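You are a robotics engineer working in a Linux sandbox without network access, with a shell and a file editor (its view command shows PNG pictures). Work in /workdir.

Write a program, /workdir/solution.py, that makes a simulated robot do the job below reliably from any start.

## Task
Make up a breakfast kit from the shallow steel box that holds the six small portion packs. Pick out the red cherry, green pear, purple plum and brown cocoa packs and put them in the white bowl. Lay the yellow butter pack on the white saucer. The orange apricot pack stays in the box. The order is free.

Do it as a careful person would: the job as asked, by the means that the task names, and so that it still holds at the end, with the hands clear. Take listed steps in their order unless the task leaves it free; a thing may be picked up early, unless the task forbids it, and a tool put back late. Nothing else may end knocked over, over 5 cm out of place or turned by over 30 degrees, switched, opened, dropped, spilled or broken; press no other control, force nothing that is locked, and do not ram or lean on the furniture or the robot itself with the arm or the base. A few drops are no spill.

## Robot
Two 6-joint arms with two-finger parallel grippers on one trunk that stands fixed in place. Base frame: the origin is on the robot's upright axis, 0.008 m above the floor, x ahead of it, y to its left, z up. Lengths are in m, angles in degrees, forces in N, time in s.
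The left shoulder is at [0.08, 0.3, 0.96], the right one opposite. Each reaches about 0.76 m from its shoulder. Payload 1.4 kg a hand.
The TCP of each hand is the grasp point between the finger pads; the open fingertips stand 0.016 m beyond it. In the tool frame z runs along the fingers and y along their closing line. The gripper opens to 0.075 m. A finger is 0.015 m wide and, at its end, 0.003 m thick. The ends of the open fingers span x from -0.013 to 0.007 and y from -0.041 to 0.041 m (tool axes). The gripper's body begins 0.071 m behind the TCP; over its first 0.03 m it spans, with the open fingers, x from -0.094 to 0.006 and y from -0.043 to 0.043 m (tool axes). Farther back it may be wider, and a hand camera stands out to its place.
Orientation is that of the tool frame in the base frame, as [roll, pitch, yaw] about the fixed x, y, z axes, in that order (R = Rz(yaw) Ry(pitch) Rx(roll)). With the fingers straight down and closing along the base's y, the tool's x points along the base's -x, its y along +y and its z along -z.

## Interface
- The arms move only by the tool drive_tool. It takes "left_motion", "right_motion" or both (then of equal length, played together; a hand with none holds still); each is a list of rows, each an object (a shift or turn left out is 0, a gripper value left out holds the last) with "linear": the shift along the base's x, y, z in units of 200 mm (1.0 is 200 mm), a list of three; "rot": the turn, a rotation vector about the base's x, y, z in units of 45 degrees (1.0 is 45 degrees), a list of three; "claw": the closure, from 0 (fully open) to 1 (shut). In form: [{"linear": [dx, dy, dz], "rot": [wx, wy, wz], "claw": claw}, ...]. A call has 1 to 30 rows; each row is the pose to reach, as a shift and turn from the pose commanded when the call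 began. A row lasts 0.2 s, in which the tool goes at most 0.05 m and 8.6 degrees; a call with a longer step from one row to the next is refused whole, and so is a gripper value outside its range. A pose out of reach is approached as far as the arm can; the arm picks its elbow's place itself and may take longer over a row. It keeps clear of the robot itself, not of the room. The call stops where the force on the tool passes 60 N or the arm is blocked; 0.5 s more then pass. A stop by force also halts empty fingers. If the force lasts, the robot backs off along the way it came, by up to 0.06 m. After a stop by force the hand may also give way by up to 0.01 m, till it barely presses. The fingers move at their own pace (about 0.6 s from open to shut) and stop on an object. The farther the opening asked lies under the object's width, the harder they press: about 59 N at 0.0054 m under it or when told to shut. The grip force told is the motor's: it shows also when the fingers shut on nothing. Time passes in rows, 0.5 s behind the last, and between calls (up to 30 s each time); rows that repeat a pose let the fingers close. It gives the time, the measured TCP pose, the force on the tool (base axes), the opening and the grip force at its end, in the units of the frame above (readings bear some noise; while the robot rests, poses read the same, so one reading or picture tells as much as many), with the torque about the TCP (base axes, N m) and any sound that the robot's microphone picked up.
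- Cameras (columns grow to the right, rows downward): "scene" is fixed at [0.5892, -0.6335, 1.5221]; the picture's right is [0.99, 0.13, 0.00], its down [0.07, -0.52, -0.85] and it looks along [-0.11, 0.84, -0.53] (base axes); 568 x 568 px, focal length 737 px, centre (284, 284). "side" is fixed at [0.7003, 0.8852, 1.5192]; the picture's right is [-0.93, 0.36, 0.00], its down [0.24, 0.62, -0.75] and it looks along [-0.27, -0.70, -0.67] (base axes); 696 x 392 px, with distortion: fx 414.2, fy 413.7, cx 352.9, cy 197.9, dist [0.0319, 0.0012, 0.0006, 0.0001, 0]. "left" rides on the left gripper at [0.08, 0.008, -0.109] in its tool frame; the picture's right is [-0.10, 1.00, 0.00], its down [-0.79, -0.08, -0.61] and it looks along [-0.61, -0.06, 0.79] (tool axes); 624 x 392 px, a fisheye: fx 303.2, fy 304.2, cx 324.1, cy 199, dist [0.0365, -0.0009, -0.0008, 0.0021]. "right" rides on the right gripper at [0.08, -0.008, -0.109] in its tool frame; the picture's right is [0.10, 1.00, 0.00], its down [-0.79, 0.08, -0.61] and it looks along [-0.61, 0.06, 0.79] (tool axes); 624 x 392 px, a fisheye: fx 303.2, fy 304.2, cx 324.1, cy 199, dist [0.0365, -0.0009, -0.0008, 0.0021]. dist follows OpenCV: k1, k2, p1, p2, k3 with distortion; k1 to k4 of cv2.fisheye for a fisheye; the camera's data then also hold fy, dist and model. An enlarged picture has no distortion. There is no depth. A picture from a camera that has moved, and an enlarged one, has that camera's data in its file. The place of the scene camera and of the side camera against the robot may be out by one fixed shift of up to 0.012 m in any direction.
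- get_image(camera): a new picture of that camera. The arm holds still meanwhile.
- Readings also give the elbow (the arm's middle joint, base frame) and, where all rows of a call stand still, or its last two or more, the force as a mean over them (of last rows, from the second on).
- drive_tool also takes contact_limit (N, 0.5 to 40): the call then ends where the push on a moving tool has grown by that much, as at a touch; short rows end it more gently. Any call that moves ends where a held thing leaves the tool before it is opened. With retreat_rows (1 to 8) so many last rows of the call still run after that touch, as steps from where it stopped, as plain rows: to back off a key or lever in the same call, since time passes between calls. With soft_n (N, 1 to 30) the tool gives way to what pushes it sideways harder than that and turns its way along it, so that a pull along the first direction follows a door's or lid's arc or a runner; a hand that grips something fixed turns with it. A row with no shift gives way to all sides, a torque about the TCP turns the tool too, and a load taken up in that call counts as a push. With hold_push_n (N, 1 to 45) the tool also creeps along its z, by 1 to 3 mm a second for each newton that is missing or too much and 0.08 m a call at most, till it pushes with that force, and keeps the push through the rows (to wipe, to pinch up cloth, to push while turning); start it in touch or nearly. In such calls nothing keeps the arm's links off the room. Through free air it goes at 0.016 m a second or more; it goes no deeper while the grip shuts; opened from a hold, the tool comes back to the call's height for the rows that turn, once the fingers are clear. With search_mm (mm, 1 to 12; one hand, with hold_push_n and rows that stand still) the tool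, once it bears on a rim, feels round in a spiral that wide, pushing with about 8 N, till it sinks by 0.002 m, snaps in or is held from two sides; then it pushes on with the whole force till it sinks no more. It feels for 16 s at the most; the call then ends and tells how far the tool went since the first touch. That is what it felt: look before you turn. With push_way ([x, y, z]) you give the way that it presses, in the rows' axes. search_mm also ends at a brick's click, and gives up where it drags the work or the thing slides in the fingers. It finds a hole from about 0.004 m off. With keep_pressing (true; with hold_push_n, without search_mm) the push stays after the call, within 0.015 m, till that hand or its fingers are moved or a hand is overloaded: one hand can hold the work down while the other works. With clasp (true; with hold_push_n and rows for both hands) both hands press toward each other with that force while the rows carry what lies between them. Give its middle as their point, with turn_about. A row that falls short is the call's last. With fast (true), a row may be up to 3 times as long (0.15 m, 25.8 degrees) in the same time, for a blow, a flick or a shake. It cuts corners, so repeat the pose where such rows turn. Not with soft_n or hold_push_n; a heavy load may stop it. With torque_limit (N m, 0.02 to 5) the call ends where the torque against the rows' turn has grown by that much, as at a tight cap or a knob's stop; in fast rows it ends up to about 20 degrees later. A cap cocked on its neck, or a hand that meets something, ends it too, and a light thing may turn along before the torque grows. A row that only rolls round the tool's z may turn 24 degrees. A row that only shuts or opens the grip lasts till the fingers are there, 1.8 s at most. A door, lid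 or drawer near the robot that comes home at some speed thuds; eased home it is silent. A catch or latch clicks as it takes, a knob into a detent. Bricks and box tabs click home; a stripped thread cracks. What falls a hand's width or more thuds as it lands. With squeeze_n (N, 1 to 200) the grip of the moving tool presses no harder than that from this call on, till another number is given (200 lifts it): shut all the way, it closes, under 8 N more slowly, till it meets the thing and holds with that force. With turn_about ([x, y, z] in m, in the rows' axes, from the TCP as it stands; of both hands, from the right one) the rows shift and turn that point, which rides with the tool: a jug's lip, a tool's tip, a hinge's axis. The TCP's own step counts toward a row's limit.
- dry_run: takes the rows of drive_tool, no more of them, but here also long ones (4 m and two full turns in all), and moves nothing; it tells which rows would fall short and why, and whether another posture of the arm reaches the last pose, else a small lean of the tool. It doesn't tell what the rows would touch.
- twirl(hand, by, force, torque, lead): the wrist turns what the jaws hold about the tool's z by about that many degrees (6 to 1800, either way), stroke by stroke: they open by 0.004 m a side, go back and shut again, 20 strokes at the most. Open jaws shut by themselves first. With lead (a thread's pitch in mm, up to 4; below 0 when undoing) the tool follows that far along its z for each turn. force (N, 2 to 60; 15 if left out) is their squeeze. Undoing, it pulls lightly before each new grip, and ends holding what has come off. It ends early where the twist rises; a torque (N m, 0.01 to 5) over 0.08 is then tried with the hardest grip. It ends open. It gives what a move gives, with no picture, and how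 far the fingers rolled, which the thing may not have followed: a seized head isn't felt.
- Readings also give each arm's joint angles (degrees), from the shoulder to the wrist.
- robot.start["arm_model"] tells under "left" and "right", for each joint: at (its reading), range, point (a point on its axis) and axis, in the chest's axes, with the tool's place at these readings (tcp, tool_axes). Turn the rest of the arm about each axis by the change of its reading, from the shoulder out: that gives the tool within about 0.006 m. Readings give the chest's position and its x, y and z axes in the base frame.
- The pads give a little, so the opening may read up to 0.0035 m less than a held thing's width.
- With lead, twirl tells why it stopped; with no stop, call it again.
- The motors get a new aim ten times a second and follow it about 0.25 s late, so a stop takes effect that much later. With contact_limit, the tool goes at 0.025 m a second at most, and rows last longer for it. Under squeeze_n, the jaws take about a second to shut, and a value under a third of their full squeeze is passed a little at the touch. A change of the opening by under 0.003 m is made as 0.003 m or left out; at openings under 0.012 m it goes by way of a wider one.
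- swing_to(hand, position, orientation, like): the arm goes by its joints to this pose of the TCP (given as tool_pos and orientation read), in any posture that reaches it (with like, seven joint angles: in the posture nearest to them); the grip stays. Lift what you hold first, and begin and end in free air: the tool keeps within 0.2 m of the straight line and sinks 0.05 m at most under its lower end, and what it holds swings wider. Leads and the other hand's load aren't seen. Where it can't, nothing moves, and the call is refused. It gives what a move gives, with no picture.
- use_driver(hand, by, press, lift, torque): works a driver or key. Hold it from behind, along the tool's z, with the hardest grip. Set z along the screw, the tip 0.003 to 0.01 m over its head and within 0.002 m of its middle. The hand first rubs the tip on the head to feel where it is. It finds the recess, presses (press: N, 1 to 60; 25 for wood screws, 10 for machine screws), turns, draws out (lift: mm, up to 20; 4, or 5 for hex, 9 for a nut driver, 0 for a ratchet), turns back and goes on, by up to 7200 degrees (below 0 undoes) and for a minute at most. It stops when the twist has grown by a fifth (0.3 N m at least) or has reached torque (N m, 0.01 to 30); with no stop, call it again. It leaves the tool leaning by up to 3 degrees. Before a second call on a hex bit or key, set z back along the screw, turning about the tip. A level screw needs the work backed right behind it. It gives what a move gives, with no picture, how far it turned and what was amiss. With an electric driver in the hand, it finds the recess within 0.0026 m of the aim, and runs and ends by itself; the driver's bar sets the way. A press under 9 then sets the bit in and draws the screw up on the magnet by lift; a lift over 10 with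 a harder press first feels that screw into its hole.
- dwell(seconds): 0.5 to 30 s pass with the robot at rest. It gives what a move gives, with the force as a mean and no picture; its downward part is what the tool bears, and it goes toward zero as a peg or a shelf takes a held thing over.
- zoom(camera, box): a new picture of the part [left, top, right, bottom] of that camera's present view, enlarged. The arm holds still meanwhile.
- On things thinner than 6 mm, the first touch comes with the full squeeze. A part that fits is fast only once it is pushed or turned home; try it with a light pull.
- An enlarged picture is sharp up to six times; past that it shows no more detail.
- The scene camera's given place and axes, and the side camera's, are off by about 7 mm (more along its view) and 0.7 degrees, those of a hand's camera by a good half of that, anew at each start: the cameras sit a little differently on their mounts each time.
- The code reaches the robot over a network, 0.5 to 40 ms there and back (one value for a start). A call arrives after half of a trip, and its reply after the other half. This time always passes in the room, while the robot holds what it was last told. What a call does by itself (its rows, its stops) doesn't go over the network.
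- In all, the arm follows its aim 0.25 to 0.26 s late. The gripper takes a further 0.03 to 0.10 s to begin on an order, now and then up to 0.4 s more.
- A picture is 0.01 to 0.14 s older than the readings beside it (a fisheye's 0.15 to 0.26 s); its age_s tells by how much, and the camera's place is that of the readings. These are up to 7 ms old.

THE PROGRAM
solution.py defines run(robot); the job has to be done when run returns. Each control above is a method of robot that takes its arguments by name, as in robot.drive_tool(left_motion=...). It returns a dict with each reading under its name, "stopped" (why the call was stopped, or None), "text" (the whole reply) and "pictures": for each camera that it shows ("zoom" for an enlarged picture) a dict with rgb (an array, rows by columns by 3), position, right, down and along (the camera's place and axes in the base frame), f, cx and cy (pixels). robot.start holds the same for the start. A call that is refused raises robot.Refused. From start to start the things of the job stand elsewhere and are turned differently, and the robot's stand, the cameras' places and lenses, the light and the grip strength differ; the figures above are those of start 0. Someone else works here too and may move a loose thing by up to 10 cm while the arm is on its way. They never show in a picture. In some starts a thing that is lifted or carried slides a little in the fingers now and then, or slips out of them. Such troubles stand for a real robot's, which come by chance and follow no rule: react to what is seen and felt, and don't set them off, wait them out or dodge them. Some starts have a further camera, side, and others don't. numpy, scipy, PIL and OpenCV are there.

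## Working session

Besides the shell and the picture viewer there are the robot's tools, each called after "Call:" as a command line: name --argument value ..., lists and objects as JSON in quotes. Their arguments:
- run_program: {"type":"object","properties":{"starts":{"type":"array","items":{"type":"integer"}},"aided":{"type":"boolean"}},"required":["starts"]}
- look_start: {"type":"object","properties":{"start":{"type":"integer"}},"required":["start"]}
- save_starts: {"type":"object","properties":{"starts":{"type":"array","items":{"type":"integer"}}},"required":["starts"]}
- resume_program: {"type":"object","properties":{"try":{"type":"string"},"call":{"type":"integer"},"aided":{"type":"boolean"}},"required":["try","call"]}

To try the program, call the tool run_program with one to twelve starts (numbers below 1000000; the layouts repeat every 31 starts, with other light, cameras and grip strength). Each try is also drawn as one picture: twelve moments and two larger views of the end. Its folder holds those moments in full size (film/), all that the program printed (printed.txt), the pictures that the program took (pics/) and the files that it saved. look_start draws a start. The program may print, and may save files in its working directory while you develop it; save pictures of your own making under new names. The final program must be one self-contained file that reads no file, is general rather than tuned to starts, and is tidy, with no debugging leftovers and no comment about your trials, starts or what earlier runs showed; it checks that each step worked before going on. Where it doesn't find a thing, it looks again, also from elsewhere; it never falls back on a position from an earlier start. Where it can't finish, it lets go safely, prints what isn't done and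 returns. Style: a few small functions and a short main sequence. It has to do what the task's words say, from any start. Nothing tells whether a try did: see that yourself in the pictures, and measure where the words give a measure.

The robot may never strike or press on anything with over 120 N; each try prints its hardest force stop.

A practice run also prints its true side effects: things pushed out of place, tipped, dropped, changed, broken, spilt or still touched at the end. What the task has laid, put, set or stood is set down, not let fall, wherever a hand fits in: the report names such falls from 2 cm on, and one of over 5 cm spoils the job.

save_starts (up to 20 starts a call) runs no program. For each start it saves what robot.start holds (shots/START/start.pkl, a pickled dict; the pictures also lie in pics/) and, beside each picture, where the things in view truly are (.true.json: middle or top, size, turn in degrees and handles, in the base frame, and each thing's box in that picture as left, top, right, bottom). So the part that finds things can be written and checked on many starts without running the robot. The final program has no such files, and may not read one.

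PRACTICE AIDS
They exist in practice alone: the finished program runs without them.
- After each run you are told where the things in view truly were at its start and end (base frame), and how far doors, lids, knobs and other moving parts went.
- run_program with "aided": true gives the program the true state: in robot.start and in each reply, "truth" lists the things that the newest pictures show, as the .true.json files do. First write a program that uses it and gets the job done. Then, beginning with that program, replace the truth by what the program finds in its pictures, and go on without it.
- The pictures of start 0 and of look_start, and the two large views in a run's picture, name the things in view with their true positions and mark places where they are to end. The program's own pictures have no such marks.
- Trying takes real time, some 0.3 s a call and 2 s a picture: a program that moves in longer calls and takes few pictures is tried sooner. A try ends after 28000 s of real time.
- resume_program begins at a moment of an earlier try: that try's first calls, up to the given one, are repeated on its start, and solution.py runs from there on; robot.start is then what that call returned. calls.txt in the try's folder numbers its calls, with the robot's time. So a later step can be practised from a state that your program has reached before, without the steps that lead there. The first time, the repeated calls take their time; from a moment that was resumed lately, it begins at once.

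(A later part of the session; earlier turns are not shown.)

Call:
run_program --starts '[112,113,114,115,116,117,118,119,120,121,122,123]'

```text
start 112: the program ran to its end; ended at 202 s after 128 calls; force stops 0; side effects: none; picture: runs/030_start112/film.png
truly, at the start (base frame, m): cherry portion middle [0.603, 0.208, 0.875], turned 173.0 degrees; cereal bowl middle [0.627, 0.381, 0.893], turned 176.0 degrees; pear portion middle [0.594, 0.129, 0.875], turned 173.0 degrees; plum portion middle [0.585, 0.049, 0.875], turned 173.0 degrees; cocoa portion middle [0.669, 0.12, 0.875], turned 173.0 degrees; butter portion middle [0.679, 0.209, 0.875], turned 173.0 degrees; saucer middle [0.673, -0.125, 0.874], turned 95.0 degrees; probe thermometer middle [0.517, -0.424, 0.875], turned -97.0 degrees; probe thermometer switch middle [0.479, -0.527, 0.873], turned to -0.0 degrees (shut 0.0, open 44.0); ice maker switch middle [0.679, -0.304, 0.944], turned to -0.0 degrees (shut 0.0, open 44.0); fruit pan middle [0.634, 0.124, 0.879], turned -97.0 degrees; salad counter top drawer middle [0.625, -0.439, 0.681], slid to 0.0 (shut 0.0, open 0.46); egg middle [0.645, 0.553, 0.887], turned 178.0 degrees; apricot portion middle [0.658, 0.03, 0.875], turned 173.0 degrees; egg middle [0.704, 0.536, 0.888], turned 173.0 degrees; egg middle [0.653, 0.628, 0.887], turned 178.0 degrees
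truly, at the end (base frame, m): cherry portion middle [0.623, 0.397, 0.885], turned -169.0 degrees; cereal bowl middle [0.627, 0.381, 0.893], turned 176.0 degrees; pear portion middle [0.63, 0.364, 0.885], turned -169.0 degrees; plum portion middle [0.625, 0.396, 0.9], turned -173.0 degrees; cocoa portion middle [0.624, 0.363, 0.907], turned -173.0 degrees; butter portion middle [0.653, -0.113, 0.881], turned 151.0 degrees; saucer middle [0.672, -0.124, 0.874], turned 95.0 degrees; probe thermometer middle [0.517, -0.424, 0.875], turned -97.0 degrees; probe thermometer switch middle [0.479, -0.527, 0.873], turned to -0.0 degrees (shut 0.0, open 44.0); ice maker switch middle [0.679, -0.304, 0.944], turned to -0.0 degrees (shut 0.0, open 44.0); fruit pan middle [0.634, 0.124, 0.879], turned -97.0 degrees; salad counter top drawer middle [0.625, -0.439, 0.681], slid to 0.0 (shut 0.0, open 0.46); egg middle [0.645, 0.553, 0.887], turned 178.0 degrees; apricot portion middle [0.658, 0.031, 0.875], turned 173.0 degrees; egg middle [0.704, 0.536, 0.888], turned 173.0 degrees; egg middle [0.653, 0.628, 0.887], turned 178.0 degrees
truly, parts that move: probe thermometer switch turns from 0 (shut) to 44 (open) degrees: -0 at the start, -0 to -0 on the way, -0 at the end; ice maker switch turns from 0 (shut) to 44 (open) degrees: -0 at the start, -0 to -0 on the way, -0 at the end; salad counter top drawer slides from 0 (shut) to 460 (open) mm: 0 at the start, 0 to 0 on the way, 0 at the end; plate warmer door turns from 0 (shut) to 100 (open) degrees: 0 at the start, 0 to 0 on the way, 0 at the end; plate warmer dial turns from 0 (shut) to 180 (open) degrees: 0 at the start, 0 to 0 on the way, 0 at the end; ice maker lid turns from 0 (shut) to 100 (open) degrees: -0 at the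 start, -0 to -0 on the way, -0 at the end
done

start 113: the program ran to its end; ended at 242 s after 148 calls; force stops 0; side effects: none; picture: runs/030_start113/film.png
truly, at the start (base frame, m): cherry portion middle [0.593, 0.227, 0.881], turned 175.0 degrees; cereal bowl middle [0.679, 0.384, 0.899], turned 171.0 degrees; pear portion middle [0.586, 0.148, 0.881], turned 175.0 degrees; plum portion middle [0.578, 0.068, 0.881], turned 175.0 degrees; cocoa portion middle [0.66, 0.141, 0.881], turned 175.0 degrees; butter portion middle [0.668, 0.23, 0.881], turned 175.0 degrees; saucer middle [0.611, -0.093, 0.879], turned 67.0 degrees; probe thermometer middle [0.523, -0.406, 0.881], turned -95.0 degrees; probe thermometer switch middle [0.487, -0.511, 0.878], turned to -0.0 degrees (shut 0.0, open 44.0); fruit pan middle [0.625, 0.144, 0.885], turned -95.0 degrees; salad counter top drawer middle [0.558, -0.412, 0.687], slid to 0.0729 (shut 0.0, open 0.46); ice maker switch middle [0.682, -0.283, 0.95], turned to -0.0 degrees (shut 0.0, open 44.0); side plate middle [0.56, -0.313, 0.638], turned -86.0 degrees; apricot portion middle [0.652, 0.051, 0.881], turned 175.0 degrees; side plate middle [0.539, -0.51, 0.638], turned -91.0 degrees; egg middle [0.625, 0.574, 0.893], turned 179.0 degrees
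truly, at the end (base frame, m): cherry portion middle [0.686, 0.392, 0.891], turned -168.0 degrees; cereal bowl middle [0.68, 0.382, 0.899], turned 173.0 degrees; pear portion middle [0.686, 0.36, 0.899], turned -168.0 degrees; plum portion middle [0.666, 0.394, 0.905], turned -170.0 degrees; cocoa portion middle [0.682, 0.351, 0.911], turned -172.0 degrees; butter portion middle [0.611, -0.099, 0.886], turned 143.0 degrees; saucer middle [0.614, -0.094, 0.879], turned 67.0 degrees; probe thermometer middle [0.523, -0.406, 0.881], turned -95.0 degrees; probe thermometer switch middle [0.487, -0.511, 0.878], turned to -0.0 degrees (shut 0.0, open 44.0); salad counter top drawer middle [0.558, -0.412, 0.687], slid to 0.0729 (shut 0.0, open 0.46); ice maker switch middle [0.682, -0.283, 0.95], turned to -0.0 degrees (shut 0.0, open 44.0); fruit pan middle [0.626, 0.141, 0.885], turned -95.0 degrees; side plate middle [0.56, -0.313, 0.638], turned -86.0 degrees; side plate middle [0.539, -0.51, 0.638], turned -91.0 degrees; egg middle [0.625, 0.574, 0.893], turned 179.0 degrees; apricot portion middle [0.653, 0.05, 0.881], turned 175.0 degrees
truly, parts that move: probe thermometer switch turns from 0 (shut) to 44 (open) degrees: -0 at the start, -0 to -0 on the way, -0 at the end; salad counter top drawer slides from 0 (shut) to 460 (open) mm: 72.9 at the start, 72.9 to 72.9 on the way, 72.9 at the end; ice maker switch turns from 0 (shut) to 44 (open) degrees: -0 at the start, -0 to -0 on the way, -0 at the end; plate warmer door turns from 0 (shut) to 100 (open) degrees: 0 at the start, 0 to 0 on the way, 0 at the end; plate warmer dial turns from 0 (shut) to 180 (open) degrees: 0 at the start, 0 to 0 on the way, 0 at the end
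pear: the fingers didn't get hold of it
done

start 114: the program ran to its end; ended at 229 s after 144 calls; force stops 0; side effects: none; picture: runs/030_start114/film.png
truly, at the start (base frame, m): cherry portion middle [0.577, 0.282, 0.869], turned 179.0 degrees; cereal bowl middle [0.579, 0.442, 0.887], turned -72.0 degrees; pear portion middle [0.575, 0.202, 0.869], turned 179.0 degrees; plum portion middle [0.573, 0.122, 0.869], turned 179.0 degrees; cocoa portion middle [0.65, 0.2, 0.869], turned 179.0 degrees; butter portion middle [0.652, 0.29, 0.869], turned 179.0 degrees; saucer middle [0.55, -0.032, 0.867], turned -169.0 degrees; probe thermometer middle [0.548, -0.355, 0.869], turned -91.0 degrees; probe thermometer switch middle [0.519, -0.462, 0.866], turned to -0.0 degrees (shut 0.0, open 44.0); fruit pan middle [0.615, 0.201, 0.873], turned -91.0 degrees; apricot portion middle [0.647, 0.11, 0.869], turned 179.0 degrees; ice maker switch middle [0.699, -0.221, 0.938], turned to -0.0 degrees (shut 0.0, open 44.0); salad counter top drawer middle [0.657, -0.36, 0.675], slid to 0.0 (shut 0.0, open 0.46); egg middle [0.586, 0.63, 0.881], turned -177.0 degrees; blending pot middle [0.621, -0.629, 0.913], turned 179.0 degrees; egg middle [0.647, 0.618, 0.882], turned 178.0 degrees
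truly, at the end (base frame, m): cherry portion middle [0.571, 0.458, 0.879], turned -162.0 degrees; cereal bowl middle [0.579, 0.442, 0.887], turned -72.0 degrees; pear portion middle [0.583, 0.424, 0.879], turned -163.0 degrees; plum portion middle [0.569, 0.46, 0.894], turned -163.0 degrees; cocoa portion middle [0.59, 0.428, 0.894], turned -151.0 degrees; butter portion middle [0.545, -0.032, 0.874], turned 147.0 degrees; saucer middle [0.55, -0.032, 0.867], turned -169.0 degrees; probe thermometer middle [0.548, -0.355, 0.869], turned -91.0 degrees; probe thermometer switch middle [0.519, -0.462, 0.866], turned to -0.0 degrees (shut 0.0, open 44.0); fruit pan middle [0.615, 0.201, 0.873], turned -91.0 degrees; ice maker switch middle [0.699, -0.221, 0.938], turned to -0.0 degrees (shut 0.0, open 44.0); apricot portion middle [0.647, 0.11, 0.869], turned 179.0 degrees; salad counter top drawer middle [0.657, -0.36, 0.675], slid to 0.0 (shut 0.0, open 0.46); egg middle [0.586, 0.63, 0.881], turned -177.0 degrees; blending pot middle [0.621, -0.629, 0.913], turned 179.0 degrees; egg middle [0.647, 0.618, 0.882], turned 178.0 degrees
truly, parts that move: probe thermometer switch turns from 0 (shut) to 44 (open) degrees: -0 at the start, -0 to -0 on the way, -0 at the end; ice maker switch turns from 0 (shut) to 44 (open) degrees: -0 at the start, -0 to -0 on the way, -0 at the end; salad counter top drawer slides from 0 (shut) to 460 (open) mm: 0 at the start, 0 to 0 on the way, 0 at the end; plate warmer door turns from 0 (shut) to 100 (open) degrees: 0 at the start, 0 to 0 on the way, 0 at the end; plate warmer dial turns from 0 (shut) to 180 (open) degrees: 0 at the start, 0 to 0 on the way, 0 at the end; ice maker lid turns from 0 (shut) to 100 (open) degrees: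 -0 at the start, -0 to -0 on the way, -0 at the end
butter: stopped in row 5 (left hand): the held thing left the tool; the commanded pose is now the measured one
done

start 115: the program ran to its end; ended at 249 s after 152 calls; force stops 0; side effects: none; picture: runs/030_start115/film.png
truly, at the start (base frame, m): cherry portion middle [0.519, 0.327, 0.873], turned -174.0 degrees; cereal bowl middle [0.487, 0.487, 0.891], turned 171.0 degrees; pear portion middle [0.527, 0.248, 0.873], turned -174.0 degrees; plum portion middle [0.535, 0.168, 0.873], turned -174.0 degrees; cocoa portion middle [0.601, 0.255, 0.873], turned -174.0 degrees; butter portion middle [0.593, 0.345, 0.873], turned -174.0 degrees; saucer middle [0.62, 0.019, 0.872], turned -108.0 degrees; probe thermometer middle [0.57, -0.308, 0.873], turned -84.0 degrees; egg middle [0.485, 0.674, 0.885], turned -170.0 degrees; salad counter top drawer middle [0.604, -0.307, 0.679], slid to 0.0743 (shut 0.0, open 0.46); egg middle [0.478, 0.748, 0.885], turned -169.0 degrees; egg pan middle [0.517, 0.737, 0.887], turned -84.0 degrees; egg middle [0.471, 0.823, 0.885], turned -170.0 degrees; side plate middle [0.587, -0.21, 0.63], turned -75.0 degrees; ice maker switch middle [0.703, -0.157, 0.942], turned to -0.0 degrees (shut 0.0, open 44.0); egg middle [0.547, 0.669, 0.886], turned -175.0 degrees
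truly, at the end (base frame, m): cherry portion middle [0.481, 0.5, 0.883], turned -152.0 degrees; cereal bowl middle [0.487, 0.487, 0.891], turned 171.0 degrees; pear portion middle [0.495, 0.47, 0.89], turned -153.0 degrees; plum portion middle [0.47, 0.503, 0.897], turned -145.0 degrees; cocoa portion middle [0.499, 0.462, 0.902], turned -154.0 degrees; butter portion middle [0.63, 0.013, 0.879], turned 157.0 degrees; saucer middle [0.62, 0.019, 0.872], turned -108.0 degrees; probe thermometer middle [0.57, -0.308, 0.873], turned -84.0 degrees; salad counter top drawer middle [0.604, -0.307, 0.679], slid to 0.0743 (shut 0.0, open 0.46); egg middle [0.485, 0.674, 0.885], turned -170.0 degrees; egg middle [0.478, 0.748, 0.885], turned -169.0 degrees; side plate middle [0.587, -0.21, 0.63], turned -75.0 degrees; ice maker switch middle [0.703, -0.157, 0.942], turned to -0.0 degrees (shut 0.0, open 44.0); side plate middle [0.604, -0.407, 0.63], turned -80.0 degrees; egg pan middle [0.517, 0.737, 0.887], turned -84.0 degrees; egg middle [0.471, 0.823, 0.885], turned -170.0 degrees
truly, parts that move: salad counter top drawer slides from 0 (shut) to 460 (open) mm: 74.3 at the start, 74.3 to 74.3 on the way, 74.3 at the end; ice maker switch turns from 0 (shut) to 44 (open) degrees: -0 at the start, -0 to -0 on the way, -0 at the end; plate warmer door turns from 0 (shut) to 100 (open) degrees: 0 at the start, 0 to 0 on the way, 0 at the end; plate warmer dial turns from 0 (shut) to 180 (open) degrees: 0 at the start, 0 to 0 on the way, 0 at the end; probe thermometer switch turns from 0 (shut) to 44 (open) degrees: -0 at the start, -0 to -0 on the way, -0 at the end
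cherry: the fingers can't get at it
done

start 116: the program ran to its end; ended at 193 s after 125 calls; force stops 0; side effects: none; picture: runs/030_start116/film.png
truly, at the start (base frame, m): cherry portion middle [0.577, 0.3, 0.869], turned 176.0 degrees; cereal bowl middle [0.575, 0.456, 0.887], turned 73.0 degrees; pear portion middle [0.571, 0.22, 0.869], turned 176.0 degrees; plum portion middle [0.565, 0.14, 0.869], turned 176.0 degrees; cocoa portion middle [0.646, 0.214, 0.869], turned 176.0 degrees; butter portion middle [0.653, 0.304, 0.869], turned 176.0 degrees; saucer middle [0.57, -0.007, 0.868], turned 3.0 degrees; probe thermometer middle [0.518, -0.335, 0.869], turned -94.0 degrees; probe thermometer switch middle [0.484, -0.441, 0.867], turned to -0.0 degrees (shut 0.0, open 44.0); fruit pan middle [0.611, 0.217, 0.873], turned -94.0 degrees; apricot portion middle [0.639, 0.124, 0.869], turned 176.0 degrees; ice maker switch middle [0.675, -0.209, 0.938], turned to -0.0 degrees (shut 0.0, open 44.0); salad counter top drawer middle [0.626, -0.346, 0.675], slid to 0.0 (shut 0.0, open 0.46); blending pot middle [0.577, -0.613, 0.913], turned 176.0 degrees; plate warmer door middle [0.483, 0.229, 0.496], turned to 0.0 degrees (shut 0.0, open 100.0); egg middle [0.604, 0.646, 0.881], turned 180.0 degrees
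truly, at the end (base frame, m): cherry portion middle [0.568, 0.473, 0.879], turned -160.0 degrees; cereal bowl middle [0.575, 0.456, 0.887], turned 73.0 degrees; pear portion middle [0.579, 0.44, 0.879], turned -159.0 degrees; plum portion middle [0.565, 0.475, 0.894], turned -164.0 degrees; cocoa portion middle [0.571, 0.434, 0.894], turned 173.0 degrees; butter portion middle [0.577, -0.013, 0.875], turned 147.0 degrees; saucer middle [0.571, -0.007, 0.868], turned 3.0 degrees; probe thermometer middle [0.518, -0.335, 0.869], turned -94.0 degrees; probe thermometer switch middle [0.484, -0.441, 0.867], turned to -0.0 degrees (shut 0.0, open 44.0); fruit pan middle [0.611, 0.217, 0.873], turned -94.0 degrees; ice maker switch middle [0.675, -0.209, 0.938], turned to -0.0 degrees (shut 0.0, open 44.0); salad counter top drawer middle [0.626, -0.346, 0.675], slid to 0.0 (shut 0.0, open 0.46); apricot portion middle [0.64, 0.124, 0.869], turned 176.0 degrees; blending pot middle [0.577, -0.613, 0.913], turned 176.0 degrees; egg middle [0.604, 0.646, 0.881], turned 180.0 degrees; egg middle [0.664, 0.631, 0.882], turned 175.0 degrees
truly, parts that move: probe thermometer switch turns from 0 (shut) to 44 (open) degrees: -0 at the start, -0 to -0 on the way, -0 at the end; ice maker switch turns from 0 (shut) to 44 (open) degrees: -0 at the start, -0 to -0 on the way, -0 at the end; salad counter top drawer slides from 0 (shut) to 460 (open) mm: 0 at the start, 0 to 0 on the way, 0 at the end; plate warmer door turns from 0 (shut) to 100 (open) degrees: 0 at the start, 0 to 0 on the way, 0 at the end; plate warmer dial turns from 0 (shut) to 180 (open) degrees: 0 at the start, 0 to 0 on the way, 0 at the end; salad counter middle drawer slides from 0 (shut) to 460 (open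) mm: 82.7 at the start, 82.7 to 82.7 on the way, 82.7 at the end; ice maker lid turns from 0 (shut) to 100 (open) degrees: -0 at the start, -0 to -0 on the way, -0 at the end
done

start 117: the program ran to its end; ended at 209 s after 125 calls; force stops 0; side effects: none; picture: runs/030_start117/film.png
truly, at the start (base frame, m): cherry portion middle [0.604, 0.472, 0.878], turned -175.0 degrees; cereal bowl middle [0.685, 0.658, 0.896], turned 97.0 degrees; pear portion middle [0.612, 0.392, 0.878], turned -175.0 degrees; plum portion middle [0.619, 0.313, 0.878], turned -175.0 degrees; cocoa portion middle [0.686, 0.399, 0.878], turned -175.0 degrees; butter portion middle [0.678, 0.489, 0.878], turned -175.0 degrees; saucer middle [0.656, 0.155, 0.877], turned 26.0 degrees; probe thermometer middle [0.652, -0.164, 0.878], turned -85.0 degrees; blending pot middle [0.758, -0.427, 0.922], turned -175.0 degrees; egg middle [0.572, 0.818, 0.89], turned -170.0 degrees; salad counter top drawer middle [0.761, -0.156, 0.684], slid to 0.0 (shut 0.0, open 0.46)
truly, at the end (base frame, m): cherry portion middle [0.698, 0.662, 0.888], turned -138.0 degrees; cereal bowl middle [0.686, 0.655, 0.896], turned 100.0 degrees; pear portion middle [0.682, 0.637, 0.9], turned -136.0 degrees; plum portion middle [0.673, 0.676, 0.898], turned -142.0 degrees; cocoa portion middle [0.669, 0.633, 0.909], turned -143.0 degrees; butter portion middle [0.657, 0.151, 0.884], turned 166.0 degrees; saucer middle [0.656, 0.155, 0.877], turned 26.0 degrees; probe thermometer switch middle [0.637, -0.273, 0.875], turned to -0.0 degrees (shut 0.0, open 44.0); probe thermometer middle [0.652, -0.164, 0.878], turned -85.0 degrees; blending pot middle [0.758, -0.427, 0.922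], turned -175.0 degrees; salad counter top drawer middle [0.761, -0.156, 0.684], slid to 0.0 (shut 0.0, open 0.46); egg middle [0.572, 0.818, 0.89], turned -170.0 degrees
truly, parts that move: salad counter top drawer slides from 0 (shut) to 460 (open) mm: 0 at the start, 0 to 0 on the way, 0 at the end; plate warmer dial turns from 0 (shut) to 180 (open) degrees: 0 at the start, 0 to 0 on the way, 0 at the end; plate warmer door turns from 0 (shut) to 100 (open) degrees: 0 at the start, 0 to 0 on the way, 0 at the end; egg boiler switch turns from 0 (shut) to 44 (open) degrees: -0 at the start, -0 to -0 on the way, -0 at the end; ice maker switch turns from 0 (shut) to 44 (open) degrees: -0 at the start, -0 to -0 on the way, -0 at the end; probe thermometer switch turns from 0 (shut) to 44 (open) degrees: -0 at the start, -0 to -0 on the way, -0 at the end; ice maker lid turns from 0 (shut) to 100 (open) degrees: -0 at the start, -0 to -0 on the way, -0 at the end
done

start 118: the program ran to its end; ended at 217 s after 140 calls; force stops 0; side effects: none; picture: runs/030_start118/film.png
truly, at the start (base frame, m): cherry portion middle [0.572, 0.247, 0.864], turned -179.0 degrees; cereal bowl middle [0.536, 0.418, 0.882], turned -77.0 degrees; pear portion middle [0.573, 0.167, 0.864], turned -179.0 degrees; plum portion middle [0.574, 0.087, 0.864], turned -179.0 degrees; cocoa portion middle [0.648, 0.168, 0.864], turned -179.0 degrees; butter portion middle [0.647, 0.258, 0.864], turned -179.0 degrees; saucer middle [0.623, -0.061, 0.862], turned 96.0 degrees; probe thermometer middle [0.569, -0.39, 0.864], turned -89.0 degrees; probe thermometer switch middle [0.545, -0.498, 0.862], turned to -0.0 degrees (shut 0.0, open 44.0); fruit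 pan middle [0.613, 0.168, 0.868], turned -89.0 degrees; salad counter top drawer middle [0.605, -0.392, 0.67], slid to 0.0725 (shut 0.0, open 0.46); ice maker switch middle [0.715, -0.251, 0.933], turned to -0.0 degrees (shut 0.0, open 44.0); side plate middle [0.596, -0.293, 0.621], turned -80.0 degrees; apricot portion middle [0.65, 0.078, 0.864], turned -179.0 degrees; egg middle [0.568, 0.595, 0.876], turned -175.0 degrees; egg middle [0.629, 0.586, 0.877], turned -180.0 degrees
truly, at the end (base frame, m): cherry portion middle [0.535, 0.435, 0.874], turned -170.0 degrees; cereal bowl middle [0.536, 0.418, 0.882], turned -77.0 degrees; pear portion middle [0.538, 0.401, 0.874], turned -171.0 degrees; plum portion middle [0.534, 0.437, 0.888], turned -168.0 degrees; cocoa portion middle [0.546, 0.396, 0.888], turned -153.0 degrees; butter portion middle [0.624, -0.061, 0.869], turned 145.0 degrees; saucer middle [0.623, -0.061, 0.862], turned 96.0 degrees; probe thermometer middle [0.569, -0.39, 0.864], turned -89.0 degrees; probe thermometer switch middle [0.545, -0.498, 0.862], turned to -0.0 degrees (shut 0.0, open 44.0); fruit pan middle [0.613, 0.168, 0.868], turned -89.0 degrees; salad counter top drawer middle [0.605, -0.392, 0.67], slid to 0.0725 (shut 0.0, open 0.46); ice maker switch middle [0.715, -0.251, 0.933], turned to -0.0 degrees (shut 0.0, open 44.0); side plate middle [0.596, -0.293, 0.621], turned -80.0 degrees; apricot portion middle [0.65, 0.078, 0.864], turned -179.0 degrees; egg middle [0.568, 0.595, 0.876], turned -175.0 degrees; egg middle [0.629, 0.586, 0.877], turned -180.0 degrees
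truly, parts that move: probe thermometer switch turns from 0 (shut) to 44 (open) degrees: -0 at the start, -0 to -0 on the way, -0 at the end; salad counter top drawer slides from 0 (shut) to 460 (open) mm: 72.5 at the start, 72.5 to 72.5 on the way, 72.5 at the end; ice maker switch turns from 0 (shut) to 44 (open) degrees: -0 at the start, -0 to -0 on the way, -0 at the end; plate warmer door turns from 0 (shut) to 100 (open) degrees: 0 at the start, 0 to 0 on the way, 0 at the end; plate warmer dial turns from 0 (shut) to 180 (open) degrees: 0 at the start, 0 to 0 on the way, 0 at the end
done

start 119: the program ran to its end; ended at 215 s after 130 calls; force stops 0; side effects: cherry portion was let fall 3 cm into its place; cocoa portion was let fall 3 cm into its place; picture: runs/030_start119/film.png
truly, at the start (base frame, m): cherry portion middle [0.636, 0.389, 0.877], turned 174.0 degrees; cereal bowl middle [0.782, 0.544, 0.894], turned 178.0 degrees; pear portion middle [0.628, 0.309, 0.877], turned 174.0 degrees; plum portion middle [0.619, 0.23, 0.877], turned 174.0 degrees; cocoa portion middle [0.702, 0.302, 0.877], turned 174.0 degrees; butter portion middle [0.712, 0.391, 0.877], turned 174.0 degrees; saucer middle [0.672, 0.08, 0.875], turned -4.0 degrees; probe thermometer middle [0.558, -0.244, 0.876], turned -96.0 degrees; blending pot middle [0.61, -0.523, 0.92], turned 174.0 degrees; salad counter top drawer middle [0.666, -0.258, 0.683], slid to 0.0 (shut 0.0, open 0.46); ice maker switch middle [0.719, -0.122, 0.945], turned to -0.0 degrees (shut 0.0, open 44.0)
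truly, at the end (base frame, m): cherry portion middle [0.773, 0.557, 0.887], turned -172.0 degrees; cereal bowl middle [0.756, 0.555, 0.894], turned 168.0 degrees; pear portion middle [0.74, 0.545, 0.897], turned -136.0 degrees; plum portion middle [0.727, 0.552, 0.908], turned -174.0 degrees; cocoa portion middle [0.765, 0.528, 0.902], turned -159.0 degrees; butter portion middle [0.67, 0.074, 0.882], turned 160.0 degrees; saucer middle [0.672, 0.08, 0.875], turned -4.0 degrees; probe thermometer switch middle [0.521, -0.348, 0.874], turned to -0.0 degrees (shut 0.0, open 44.0); probe thermometer middle [0.558, -0.244, 0.876], turned -96.0 degrees; blending pot middle [0.61, -0.523, 0.92], turned 174.0 degrees; salad counter top drawer middle [0.666, -0.258, 0.683], slid to 0.0 (shut 0.0, open 0.46); ice maker switch middle [0.719, -0.122, 0.945], turned to -0.0 degrees (shut 0.0, open 44.0)
truly, parts that move: salad counter top drawer slides from 0 (shut) to 460 (open) mm: 0 at the start, 0 to 0 on the way, 0 at the end; ice maker switch turns from 0 (shut) to 44 (open) degrees: -0 at the start, -0 to -0 on the way, -0 at the end; plate warmer door turns from 0 (shut) to 100 (open) degrees: 0 at the start, 0 to 0 on the way, 0 at the end; egg boiler switch turns from 0 (shut) to 44 (open) degrees: -0 at the start, -0 to -0 on the way, -0 at the end; plate warmer dial turns from 0 (shut) to 180 (open) degrees: 0 at the start, 0 to 0 on the way, 0 at the end; ice maker lid turns from 0 (shut) to 100 (open) degrees: -0 at the start, -0 to -0 on the way, -0 at the end; probe thermometer switch turns from 0 (shut) to 44 (open) degrees: -0 at the start, -0 to -0 on the way, -0 at the end
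done

start 120: the program ran to its end; ended at 202 s after 130 calls; force stops 0; side effects: none; picture: runs/030_start120/film.png
truly, at the start (base frame, m): cherry portion middle [0.571, 0.287, 0.878], turned 179.0 degrees; cereal bowl middle [0.667, 0.427, 0.895], turned 2.0 degrees; pear portion middle [0.569, 0.207, 0.878], turned 179.0 degrees; plum portion middle [0.567, 0.127, 0.878], turned 179.0 degrees; cocoa portion middle [0.644, 0.205, 0.878], turned 179.0 degrees; butter portion middle [0.646, 0.295, 0.878], turned 179.0 degrees; saucer middle [0.591, -0.019, 0.876], turned 6.0 degrees; probe thermometer middle [0.542, -0.35, 0.877], turned -91.0 degrees; probe thermometer switch middle [0.514, -0.457, 0.875], turned to -0.0 degrees (shut 0.0, open 44.0); fruit pan middle [0.609, 0.206, 0.881], turned -91.0 degrees; apricot portion middle [0.642, 0.115, 0.878], turned 179.0 degrees; ice maker switch middle [0.693, -0.216, 0.946], turned to -0.0 degrees (shut 0.0, open 44.0); salad counter top drawer middle [0.651, -0.355, 0.684], slid to 0.0 (shut 0.0, open 0.46); egg middle [0.581, 0.635, 0.889], turned -177.0 degrees; blending pot middle [0.615, -0.624, 0.921], turned 179.0 degrees; plate warmer door middle [0.48, 0.212, 0.504], turned to 0.0 degrees (shut 0.0, open 100.0)
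truly, at the end (base frame, m): cherry portion middle [0.663, 0.445, 0.888], turned -161.0 degrees; cereal bowl middle [0.665, 0.429, 0.895], turned 1.0 degrees; pear portion middle [0.671, 0.412, 0.888], turned -161.0 degrees; plum portion middle [0.648, 0.445, 0.902], turned -168.0 degrees; cocoa portion middle [0.654, 0.412, 0.902], turned -167.0 degrees; butter portion middle [0.592, -0.024, 0.882], turned 148.0 degrees; saucer middle [0.591, -0.019, 0.876], turned 6.0 degrees; probe thermometer middle [0.542, -0.35, 0.877], turned -91.0 degrees; probe thermometer switch middle [0.514, -0.457, 0.875], turned to -0.0 degrees (shut 0.0, open 44.0); fruit pan middle [0.612, 0.203, 0.881], turned -92.0 degrees; ice maker switch middle [0.693, -0.216, 0.946], turned to -0.0 degrees (shut 0.0, open 44.0); apricot portion middle [0.644, 0.113, 0.878], turned 178.0 degrees; salad counter top drawer middle [0.651, -0.355, 0.684], slid to 0.0 (shut 0.0, open 0.46); blending pot middle [0.615, -0.624, 0.921], turned 179.0 degrees; egg middle [0.581, 0.635, 0.889], turned -177.0 degrees; egg middle [0.641, 0.623, 0.89], turned 178.0 degrees
truly, parts that move: probe thermometer switch turns from 0 (shut) to 44 (open) degrees: -0 at the start, -0 to -0 on the way, -0 at the end; ice maker switch turns from 0 (shut) to 44 (open) degrees: -0 at the start, -0 to -0 on the way, -0 at the end; salad counter top drawer slides from 0 (shut) to 460 (open) mm: 0 at the start, 0 to 0 on the way, 0 at the end; plate warmer door turns from 0 (shut) to 100 (open) degrees: 0 at the start, 0 to 0 on the way, 0 at the end; egg boiler switch turns from 0 (shut) to 44 (open) degrees: -0 at the start, -0 to -0 on the way, -0 at the end; plate warmer dial turns from 0 (shut) to 180 (open) degrees: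 0 at the start, 0 to 0 on the way, 0 at the end; ice maker lid turns from 0 (shut) to 100 (open) degrees: -0 at the start, -0 to -0 on the way, -0 at the end
done

start 121: the program ran to its end; ended at 208 s after 131 calls; force stops 0; side effects: none; picture: runs/030_start121/film.png
truly, at the start (base frame, m): cherry portion middle [0.55, 0.381, 0.866], turned -175.0 degrees; cereal bowl middle [0.625, 0.534, 0.884], turned -90.0 degrees; pear portion middle [0.557, 0.301, 0.866], turned -175.0 degrees; plum portion middle [0.564, 0.221, 0.866], turned -175.0 degrees; cocoa portion middle [0.632, 0.308, 0.866], turned -175.0 degrees; butter portion middle [0.624, 0.397, 0.866], turned -175.0 degrees; saucer middle [0.594, 0.066, 0.865], turned -89.0 degrees; probe thermometer middle [0.593, -0.255, 0.866], turned -85.0 degrees; egg middle [0.521, 0.727, 0.878], turned -171.0 degrees; blending pot middle [0.696, -0.52, 0.91], turned -175.0 degrees; salad counter top drawer middle [0.701, -0.249, 0.672], slid to 0.0 (shut 0.0, open 0.46); egg middle [0.515, 0.802, 0.878], turned -170.0 degrees; ice maker switch middle [0.728, -0.106, 0.935], turned to -0.0 degrees (shut 0.0, open 44.0); egg pan middle [0.553, 0.791, 0.88], turned -85.0 degrees; egg middle [0.582, 0.722, 0.879], turned -176.0 degrees; egg middle [0.508, 0.877, 0.878], turned -171.0 degrees
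truly, at the end (base frame, m): cherry portion middle [0.621, 0.551, 0.876], turned -165.0 degrees; cereal bowl middle [0.625, 0.535, 0.884], turned -91.0 degrees; pear portion middle [0.629, 0.518, 0.876], turned -161.0 degrees; plum portion middle [0.62, 0.554, 0.891], turned -155.0 degrees; cocoa portion middle [0.622, 0.513, 0.891], turned -156.0 degrees; butter portion middle [0.59, 0.063, 0.872], turned 154.0 degrees; saucer middle [0.594, 0.066, 0.865], turned -89.0 degrees; probe thermometer middle [0.593, -0.255, 0.866], turned -85.0 degrees; blending pot middle [0.696, -0.52, 0.91], turned -175.0 degrees; salad counter top drawer middle [0.701, -0.249, 0.672], slid to 0.0 (shut 0.0, open 0.46); ice maker switch middle [0.728, -0.106, 0.935], turned to -0.0 degrees (shut 0.0, open 44.0); egg middle [0.521, 0.727, 0.878], turned -171.0 degrees
truly, parts that move: salad counter top drawer slides from 0 (shut) to 460 (open) mm: 0 at the start, 0 to 0 on the way, 0 at the end; ice maker switch turns from 0 (shut) to 44 (open) degrees: -0 at the start, -0 to -0 on the way, -0 at the end; plate warmer dial turns from 0 (shut) to 180 (open) degrees: 0 at the start, 0 to 0 on the way, 0 at the end; plate warmer door turns from 0 (shut) to 100 (open) degrees: 0 at the start, 0 to 0 on the way, 0 at the end; egg boiler switch turns from 0 (shut) to 44 (open) degrees: -0 at the start, -0 to -0 on the way, -0 at the end; ice maker lid turns from 0 (shut) to 100 (open) degrees: -0 at the start, -0 to -0 on the way, -0 at the end; probe thermometer switch turns from 0 (shut) to 44 (open) degrees: -0 at the start, -0 to -0 on the way, -0 at the end
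done

start 122: the program ran to its end; ended at 196 s after 125 calls; force stops 0; side effects: none; picture: runs/030_start122/film.png
truly, at the start (base frame, m): cherry portion middle [0.558, 0.273, 0.866], turned 179.0 degrees; cereal bowl middle [0.636, 0.425, 0.884], turned 81.0 degrees; pear portion middle [0.557, 0.193, 0.866], turned 179.0 degrees; plum portion middle [0.557, 0.113, 0.866], turned 179.0 degrees; cocoa portion middle [0.632, 0.192, 0.866], turned 179.0 degrees; butter portion middle [0.633, 0.282, 0.866], turned 179.0 degrees; saucer middle [0.627, -0.022, 0.864], turned -180.0 degrees; probe thermometer middle [0.54, -0.365, 0.866], turned -91.0 degrees; probe thermometer switch middle [0.513, -0.472, 0.863], turned to -0.0 degrees (shut 0.0, open 44.0); fruit pan middle [0.597, 0.192, 0.87], turned -91.0 degrees; ice maker switch middle [0.689, -0.229, 0.935], turned to -0.0 degrees (shut 0.0, open 44.0); apricot portion middle [0.632, 0.102, 0.866], turned 179.0 degrees; salad counter top drawer middle [0.649, -0.368, 0.672], slid to 0.0 (shut 0.0, open 0.46); egg middle [0.562, 0.621, 0.878], turned -176.0 degrees; egg middle [0.623, 0.61, 0.879], turned 179.0 degrees; blending pot middle [0.618, -0.638, 0.91], turned 179.0 degrees
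truly, at the end (base frame, m): cherry portion middle [0.632, 0.439, 0.876], turned -174.0 degrees; cereal bowl middle [0.635, 0.424, 0.884], turned 81.0 degrees; pear portion middle [0.636, 0.404, 0.883], turned -179.0 degrees; plum portion middle [0.632, 0.446, 0.89], turned -175.0 degrees; cocoa portion middle [0.636, 0.395, 0.894], turned 179.0 degrees; butter portion middle [0.629, -0.025, 0.871], turned 150.0 degrees; saucer middle [0.634, -0.026, 0.864], turned -179.0 degrees; probe thermometer middle [0.54, -0.365, 0.866], turned -91.0 degrees; probe thermometer switch middle [0.513, -0.472, 0.863], turned to -0.0 degrees (shut 0.0, open 44.0); fruit pan middle [0.599, 0.194, 0.87], turned -91.0 degrees; ice maker switch middle [0.689, -0.229, 0.935], turned to -0.0 degrees (shut 0.0, open 44.0); apricot portion middle [0.633, 0.103, 0.866], turned 179.0 degrees; salad counter top drawer middle [0.649, -0.368, 0.672], slid to 0.0 (shut 0.0, open 0.46); egg middle [0.562, 0.621, 0.878], turned -176.0 degrees; egg middle [0.623, 0.61, 0.879], turned 179.0 degrees; blending pot middle [0.618, -0.638, 0.91], turned 179.0 degrees
truly, parts that move: probe thermometer switch turns from 0 (shut) to 44 (open) degrees: -0 at the start, -0 to -0 on the way, -0 at the end; ice maker switch turns from 0 (shut) to 44 (open) degrees: -0 at the start, -0 to -0 on the way, -0 at the end; salad counter top drawer slides from 0 (shut) to 460 (open) mm: 0 at the start, 0 to 0 on the way, 0 at the end; plate warmer door turns from 0 (shut) to 100 (open) degrees: 0 at the start, 0 to 0 on the way, 0 at the end; plate warmer dial turns from 0 (shut) to 180 (open) degrees: 0 at the start, 0 to 0 on the way, 0 at the end; ice maker lid turns from 0 (shut) to 100 (open) degrees: -0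 at the start, -0 to -0 on the way, -0 at the end
done

start 123: the program ran to its end; ended at 219 s after 132 calls; force stops 0; side effects: none; picture: runs/030_start123/film.png
truly, at the start (base frame, m): cherry portion middle [0.617, -0.161, 0.863], turned 142.0 degrees; cereal bowl middle [0.707, -0.024, 0.881], turned -44.0 degrees; pear portion middle [0.568, -0.224, 0.863], turned 142.0 degrees; plum portion middle [0.518, -0.286, 0.863], turned 142.0 degrees; cocoa portion middle [0.627, -0.27, 0.863], turned 142.0 degrees; butter portion middle [0.682, -0.199, 0.863], turned 142.0 degrees; saucer middle [0.473, -0.449, 0.862], turned 120.0 degrees; apricot portion middle [0.571, -0.341, 0.863], turned 142.0 degrees; fruit pan middle [0.599, -0.248, 0.867], turned -128.0 degrees; ice maker switch middle [0.415, -0.637, 0.932], turned to -0.0 degrees (shut 0.0, open 44.0); plate warmer door middle [0.5, -0.167, 0.49], turned to 0.0 degrees (shut 0.0, open 100.0)
truly, at the end (base frame, m): cherry portion middle [0.692, -0.01, 0.873], turned -150.0 degrees; cereal bowl middle [0.699, -0.025, 0.881], turned -45.0 degrees; pear portion middle [0.708, -0.039, 0.873], turned -151.0 degrees; plum portion middle [0.693, -0.001, 0.887], turned -159.0 degrees; cocoa portion middle [0.689, -0.041, 0.887], turned -153.0 degrees; butter portion middle [0.474, -0.448, 0.868], turned 158.0 degrees; saucer middle [0.473, -0.45, 0.862], turned 120.0 degrees; apricot portion middle [0.571, -0.341, 0.863], turned 142.0 degrees; fruit pan middle [0.599, -0.248, 0.867], turned -128.0 degrees; ice maker switch middle [0.415, -0.637, 0.932], turned to -0.0 degrees (shut 0.0, open 44.0)
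truly, parts that move: ice maker switch turns from 0 (shut) to 44 (open) degrees: -0 at the start, -0 to -0 on the way, -0 at the end; plate warmer door turns from 0 (shut) to 100 (open) degrees: 0 at the start, 0 to 0 on the way, 0 at the end; plate warmer dial turns from 0 (shut) to 180 (open) degrees: 0 at the start, 0 to 0 on the way, 0 at the end; ice maker lid turns from 0 (shut) to 100 (open) degrees: -0 at the start, -0 to -0 on the way, -0 at the end; salad counter top drawer slides from 0 (shut) to 460 (open) mm: 0 at the start, 0 to 0 on the way, 0 at the end
done
```

```bash
cd /workdir && cp solution.py /tmp/solution_030.py && rm -rf /tmp/my_030 && cp -r my /tmp/my_030 && python3 my/ends.py 030 && cat my/ends.py && cat my/sheet.py && ls runs/030_start115
```

```text
import sys,glob,cv2,numpy as np
T=[]
for d in sorted(glob.glob(f'runs/{sys.argv[1]}_*')):
    f=sorted(glob.glob(d+'/film/*'))
    f=[x for x in f if 'end' not in x][-1]; im=cv2.imread(f)
    a=cv2.imread(sorted(glob.glob(d+'/film/*'))[0])
    sat=lambda i:cv2.GaussianBlur((i.max(2).astype('f4')-i.min(2)),(0,0),1.5)
    red=lambda i:cv2.GaussianBlur(((i[...,2].astype('f4')-i[...,1]*1.5)).clip(0),(0,0),2)
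    y,x=np.unravel_index((red(a)-red(im)).argmax(),a.shape[:2]); w=int(0.27*max(a.shape))
    c=cv2.resize(cv2.getRectSubPix(im,(2*w,int(1.5*w)),(float(x),float(y))),(400,300),interpolation=cv2.INTER_CUBIC); cv2.putText(c,d[9:],(2,16),0,0.6,(0,255,255),2); T.append(c)
while len(T)%4: T.append(0*T[0])
cv2.imwrite('my/a.png',np.vstack([np.hstack(T[i:i+4]) for i in range(0,len(T),4)]))
import sys,glob,cv2,numpy as np
T=[]
for arg in sys.argv[1:]:
    d,ns=arg.split(':')
    F=sorted(glob.glob(f'runs/{d}/pics/*.png')); a,b=map(int,ns.split('-'))
    for f in F:
        n=int(f.split('/')[-1][:3])
        if a<=n<=b:
            im=cv2.imread(f)
            if 'zoom' not in f: im=im[:250,170:480]
            im=cv2.rotate(cv2.resize(im,(260,210),interpolation=cv2.INTER_AREA),cv2.ROTATE_180); cv2.putText(im,f'{d[9:]} {n}',(2,14),0,0.5,(0,255,255),1); T.append(im)
while len(T)%6: T.append(0*T[0])
cv2.imwrite('my/a.png',np.vstack([np.hstack(T[i:i+6]) for i in range(0,len(T),6)]))
calls.txt
film
film.png
pics
printed.txt
solution.py
```

View /workdir/my/a.png

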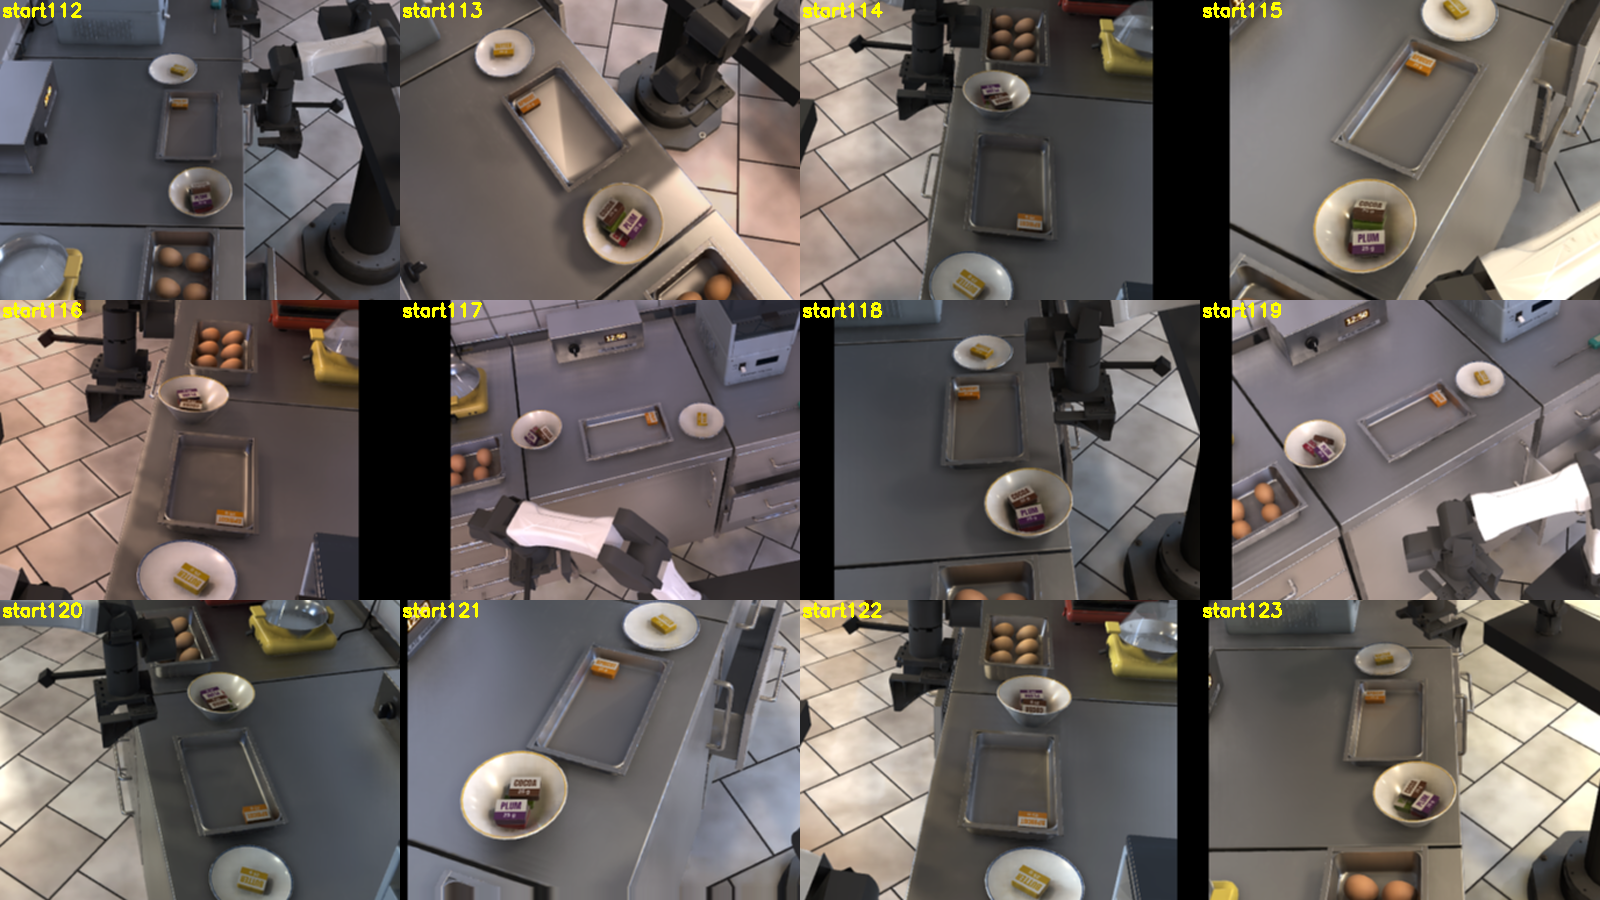

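```bash
cd /workdir && python3 my/sheet.py 030_start115:0-45 030_start113:30-62 && head -60 runs/030_start115/calls.txt | cut -c1-150 && ls runs/030_start115/pics | head -40
```

```text
1 0.0 s get_image
2 0.2 s zoom
3 2.9 s zoom
4 3.0 s zoom
5 5.1 s drive_tool
6 10.1 s drive_tool
7 10.1 s zoom
8 14.1 s drive_tool
9 14.1 s get_image
10 16.1 s drive_tool
11 16.1 s get_image
12 18.2 s drive_tool
13 18.2 s get_image
14 20.7 s drive_tool
15 20.8 s get_image
16 21.1 s get_image
17 21.2 s zoom
18 21.3 s zoom
19 23.8 s drive_tool
20 23.9 s zoom
21 28.1 s drive_tool
22 28.2 s zoom
23 32.1 s drive_tool
24 32.1 s get_image
25 34.9 s drive_tool
26 34.9 s zoom
27 37.4 s drive_tool
28 38.9 s drive_tool
29 38.9 s zoom
30 42.5 s drive_tool
31 44.3 s drive_tool
32 44.3 s zoom
33 46.7 s drive_tool
34 46.7 s zoom
35 49.3 s drive_tool
36 53.0 s drive_tool
37 54.4 s drive_tool
38 58.2 s drive_tool
39 62.2 s drive_tool
40 62.2 s get_image
41 64.2 s drive_tool
42 65.5 s drive_tool
43 67.9 s drive_tool
44 69.4 s drive_tool
45 70.9 s drive_tool
46 72.5 s drive_tool
47 72.5 s get_image
48 72.9 s zoom
49 74.7 s drive_tool
50 74.8 s get_image
51 78.3 s drive_tool
52 78.3 s zoom
53 81.1 s drive_tool
54 82.8 s drive_tool
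55 82.9 s zoom
56 85.5 s drive_tool
57 87.1 s drive_tool
58 88.8 s drive_tool
59 88.8 s zoom
60 90.7 s drive_tool
000_left.json
000_left.png
000_right.json
000_right.png
000_scene.json
000_scene.png
000_side.json
000_side.png
001_scene.json
001_scene.png
002_zoom.json
002_zoom.png
003_zoom.json
003_zoom.png
004_zoom.json
004_zoom.png
008_zoom.json
008_zoom.png
011_left.json
011_left.png
013_left.json
013_left.png
015_left.json
015_left.png
018_left.json
018_left.png
019_scene.json
019_scene.png
020_zoom.json
020_zoom.png
021_zoom.json
021_zoom.png
023_zoom.json
023_zoom.png
026_zoom.json
026_zoom.png
028_left.json
028_left.png
031_zoom.json
031_zoom.png
```

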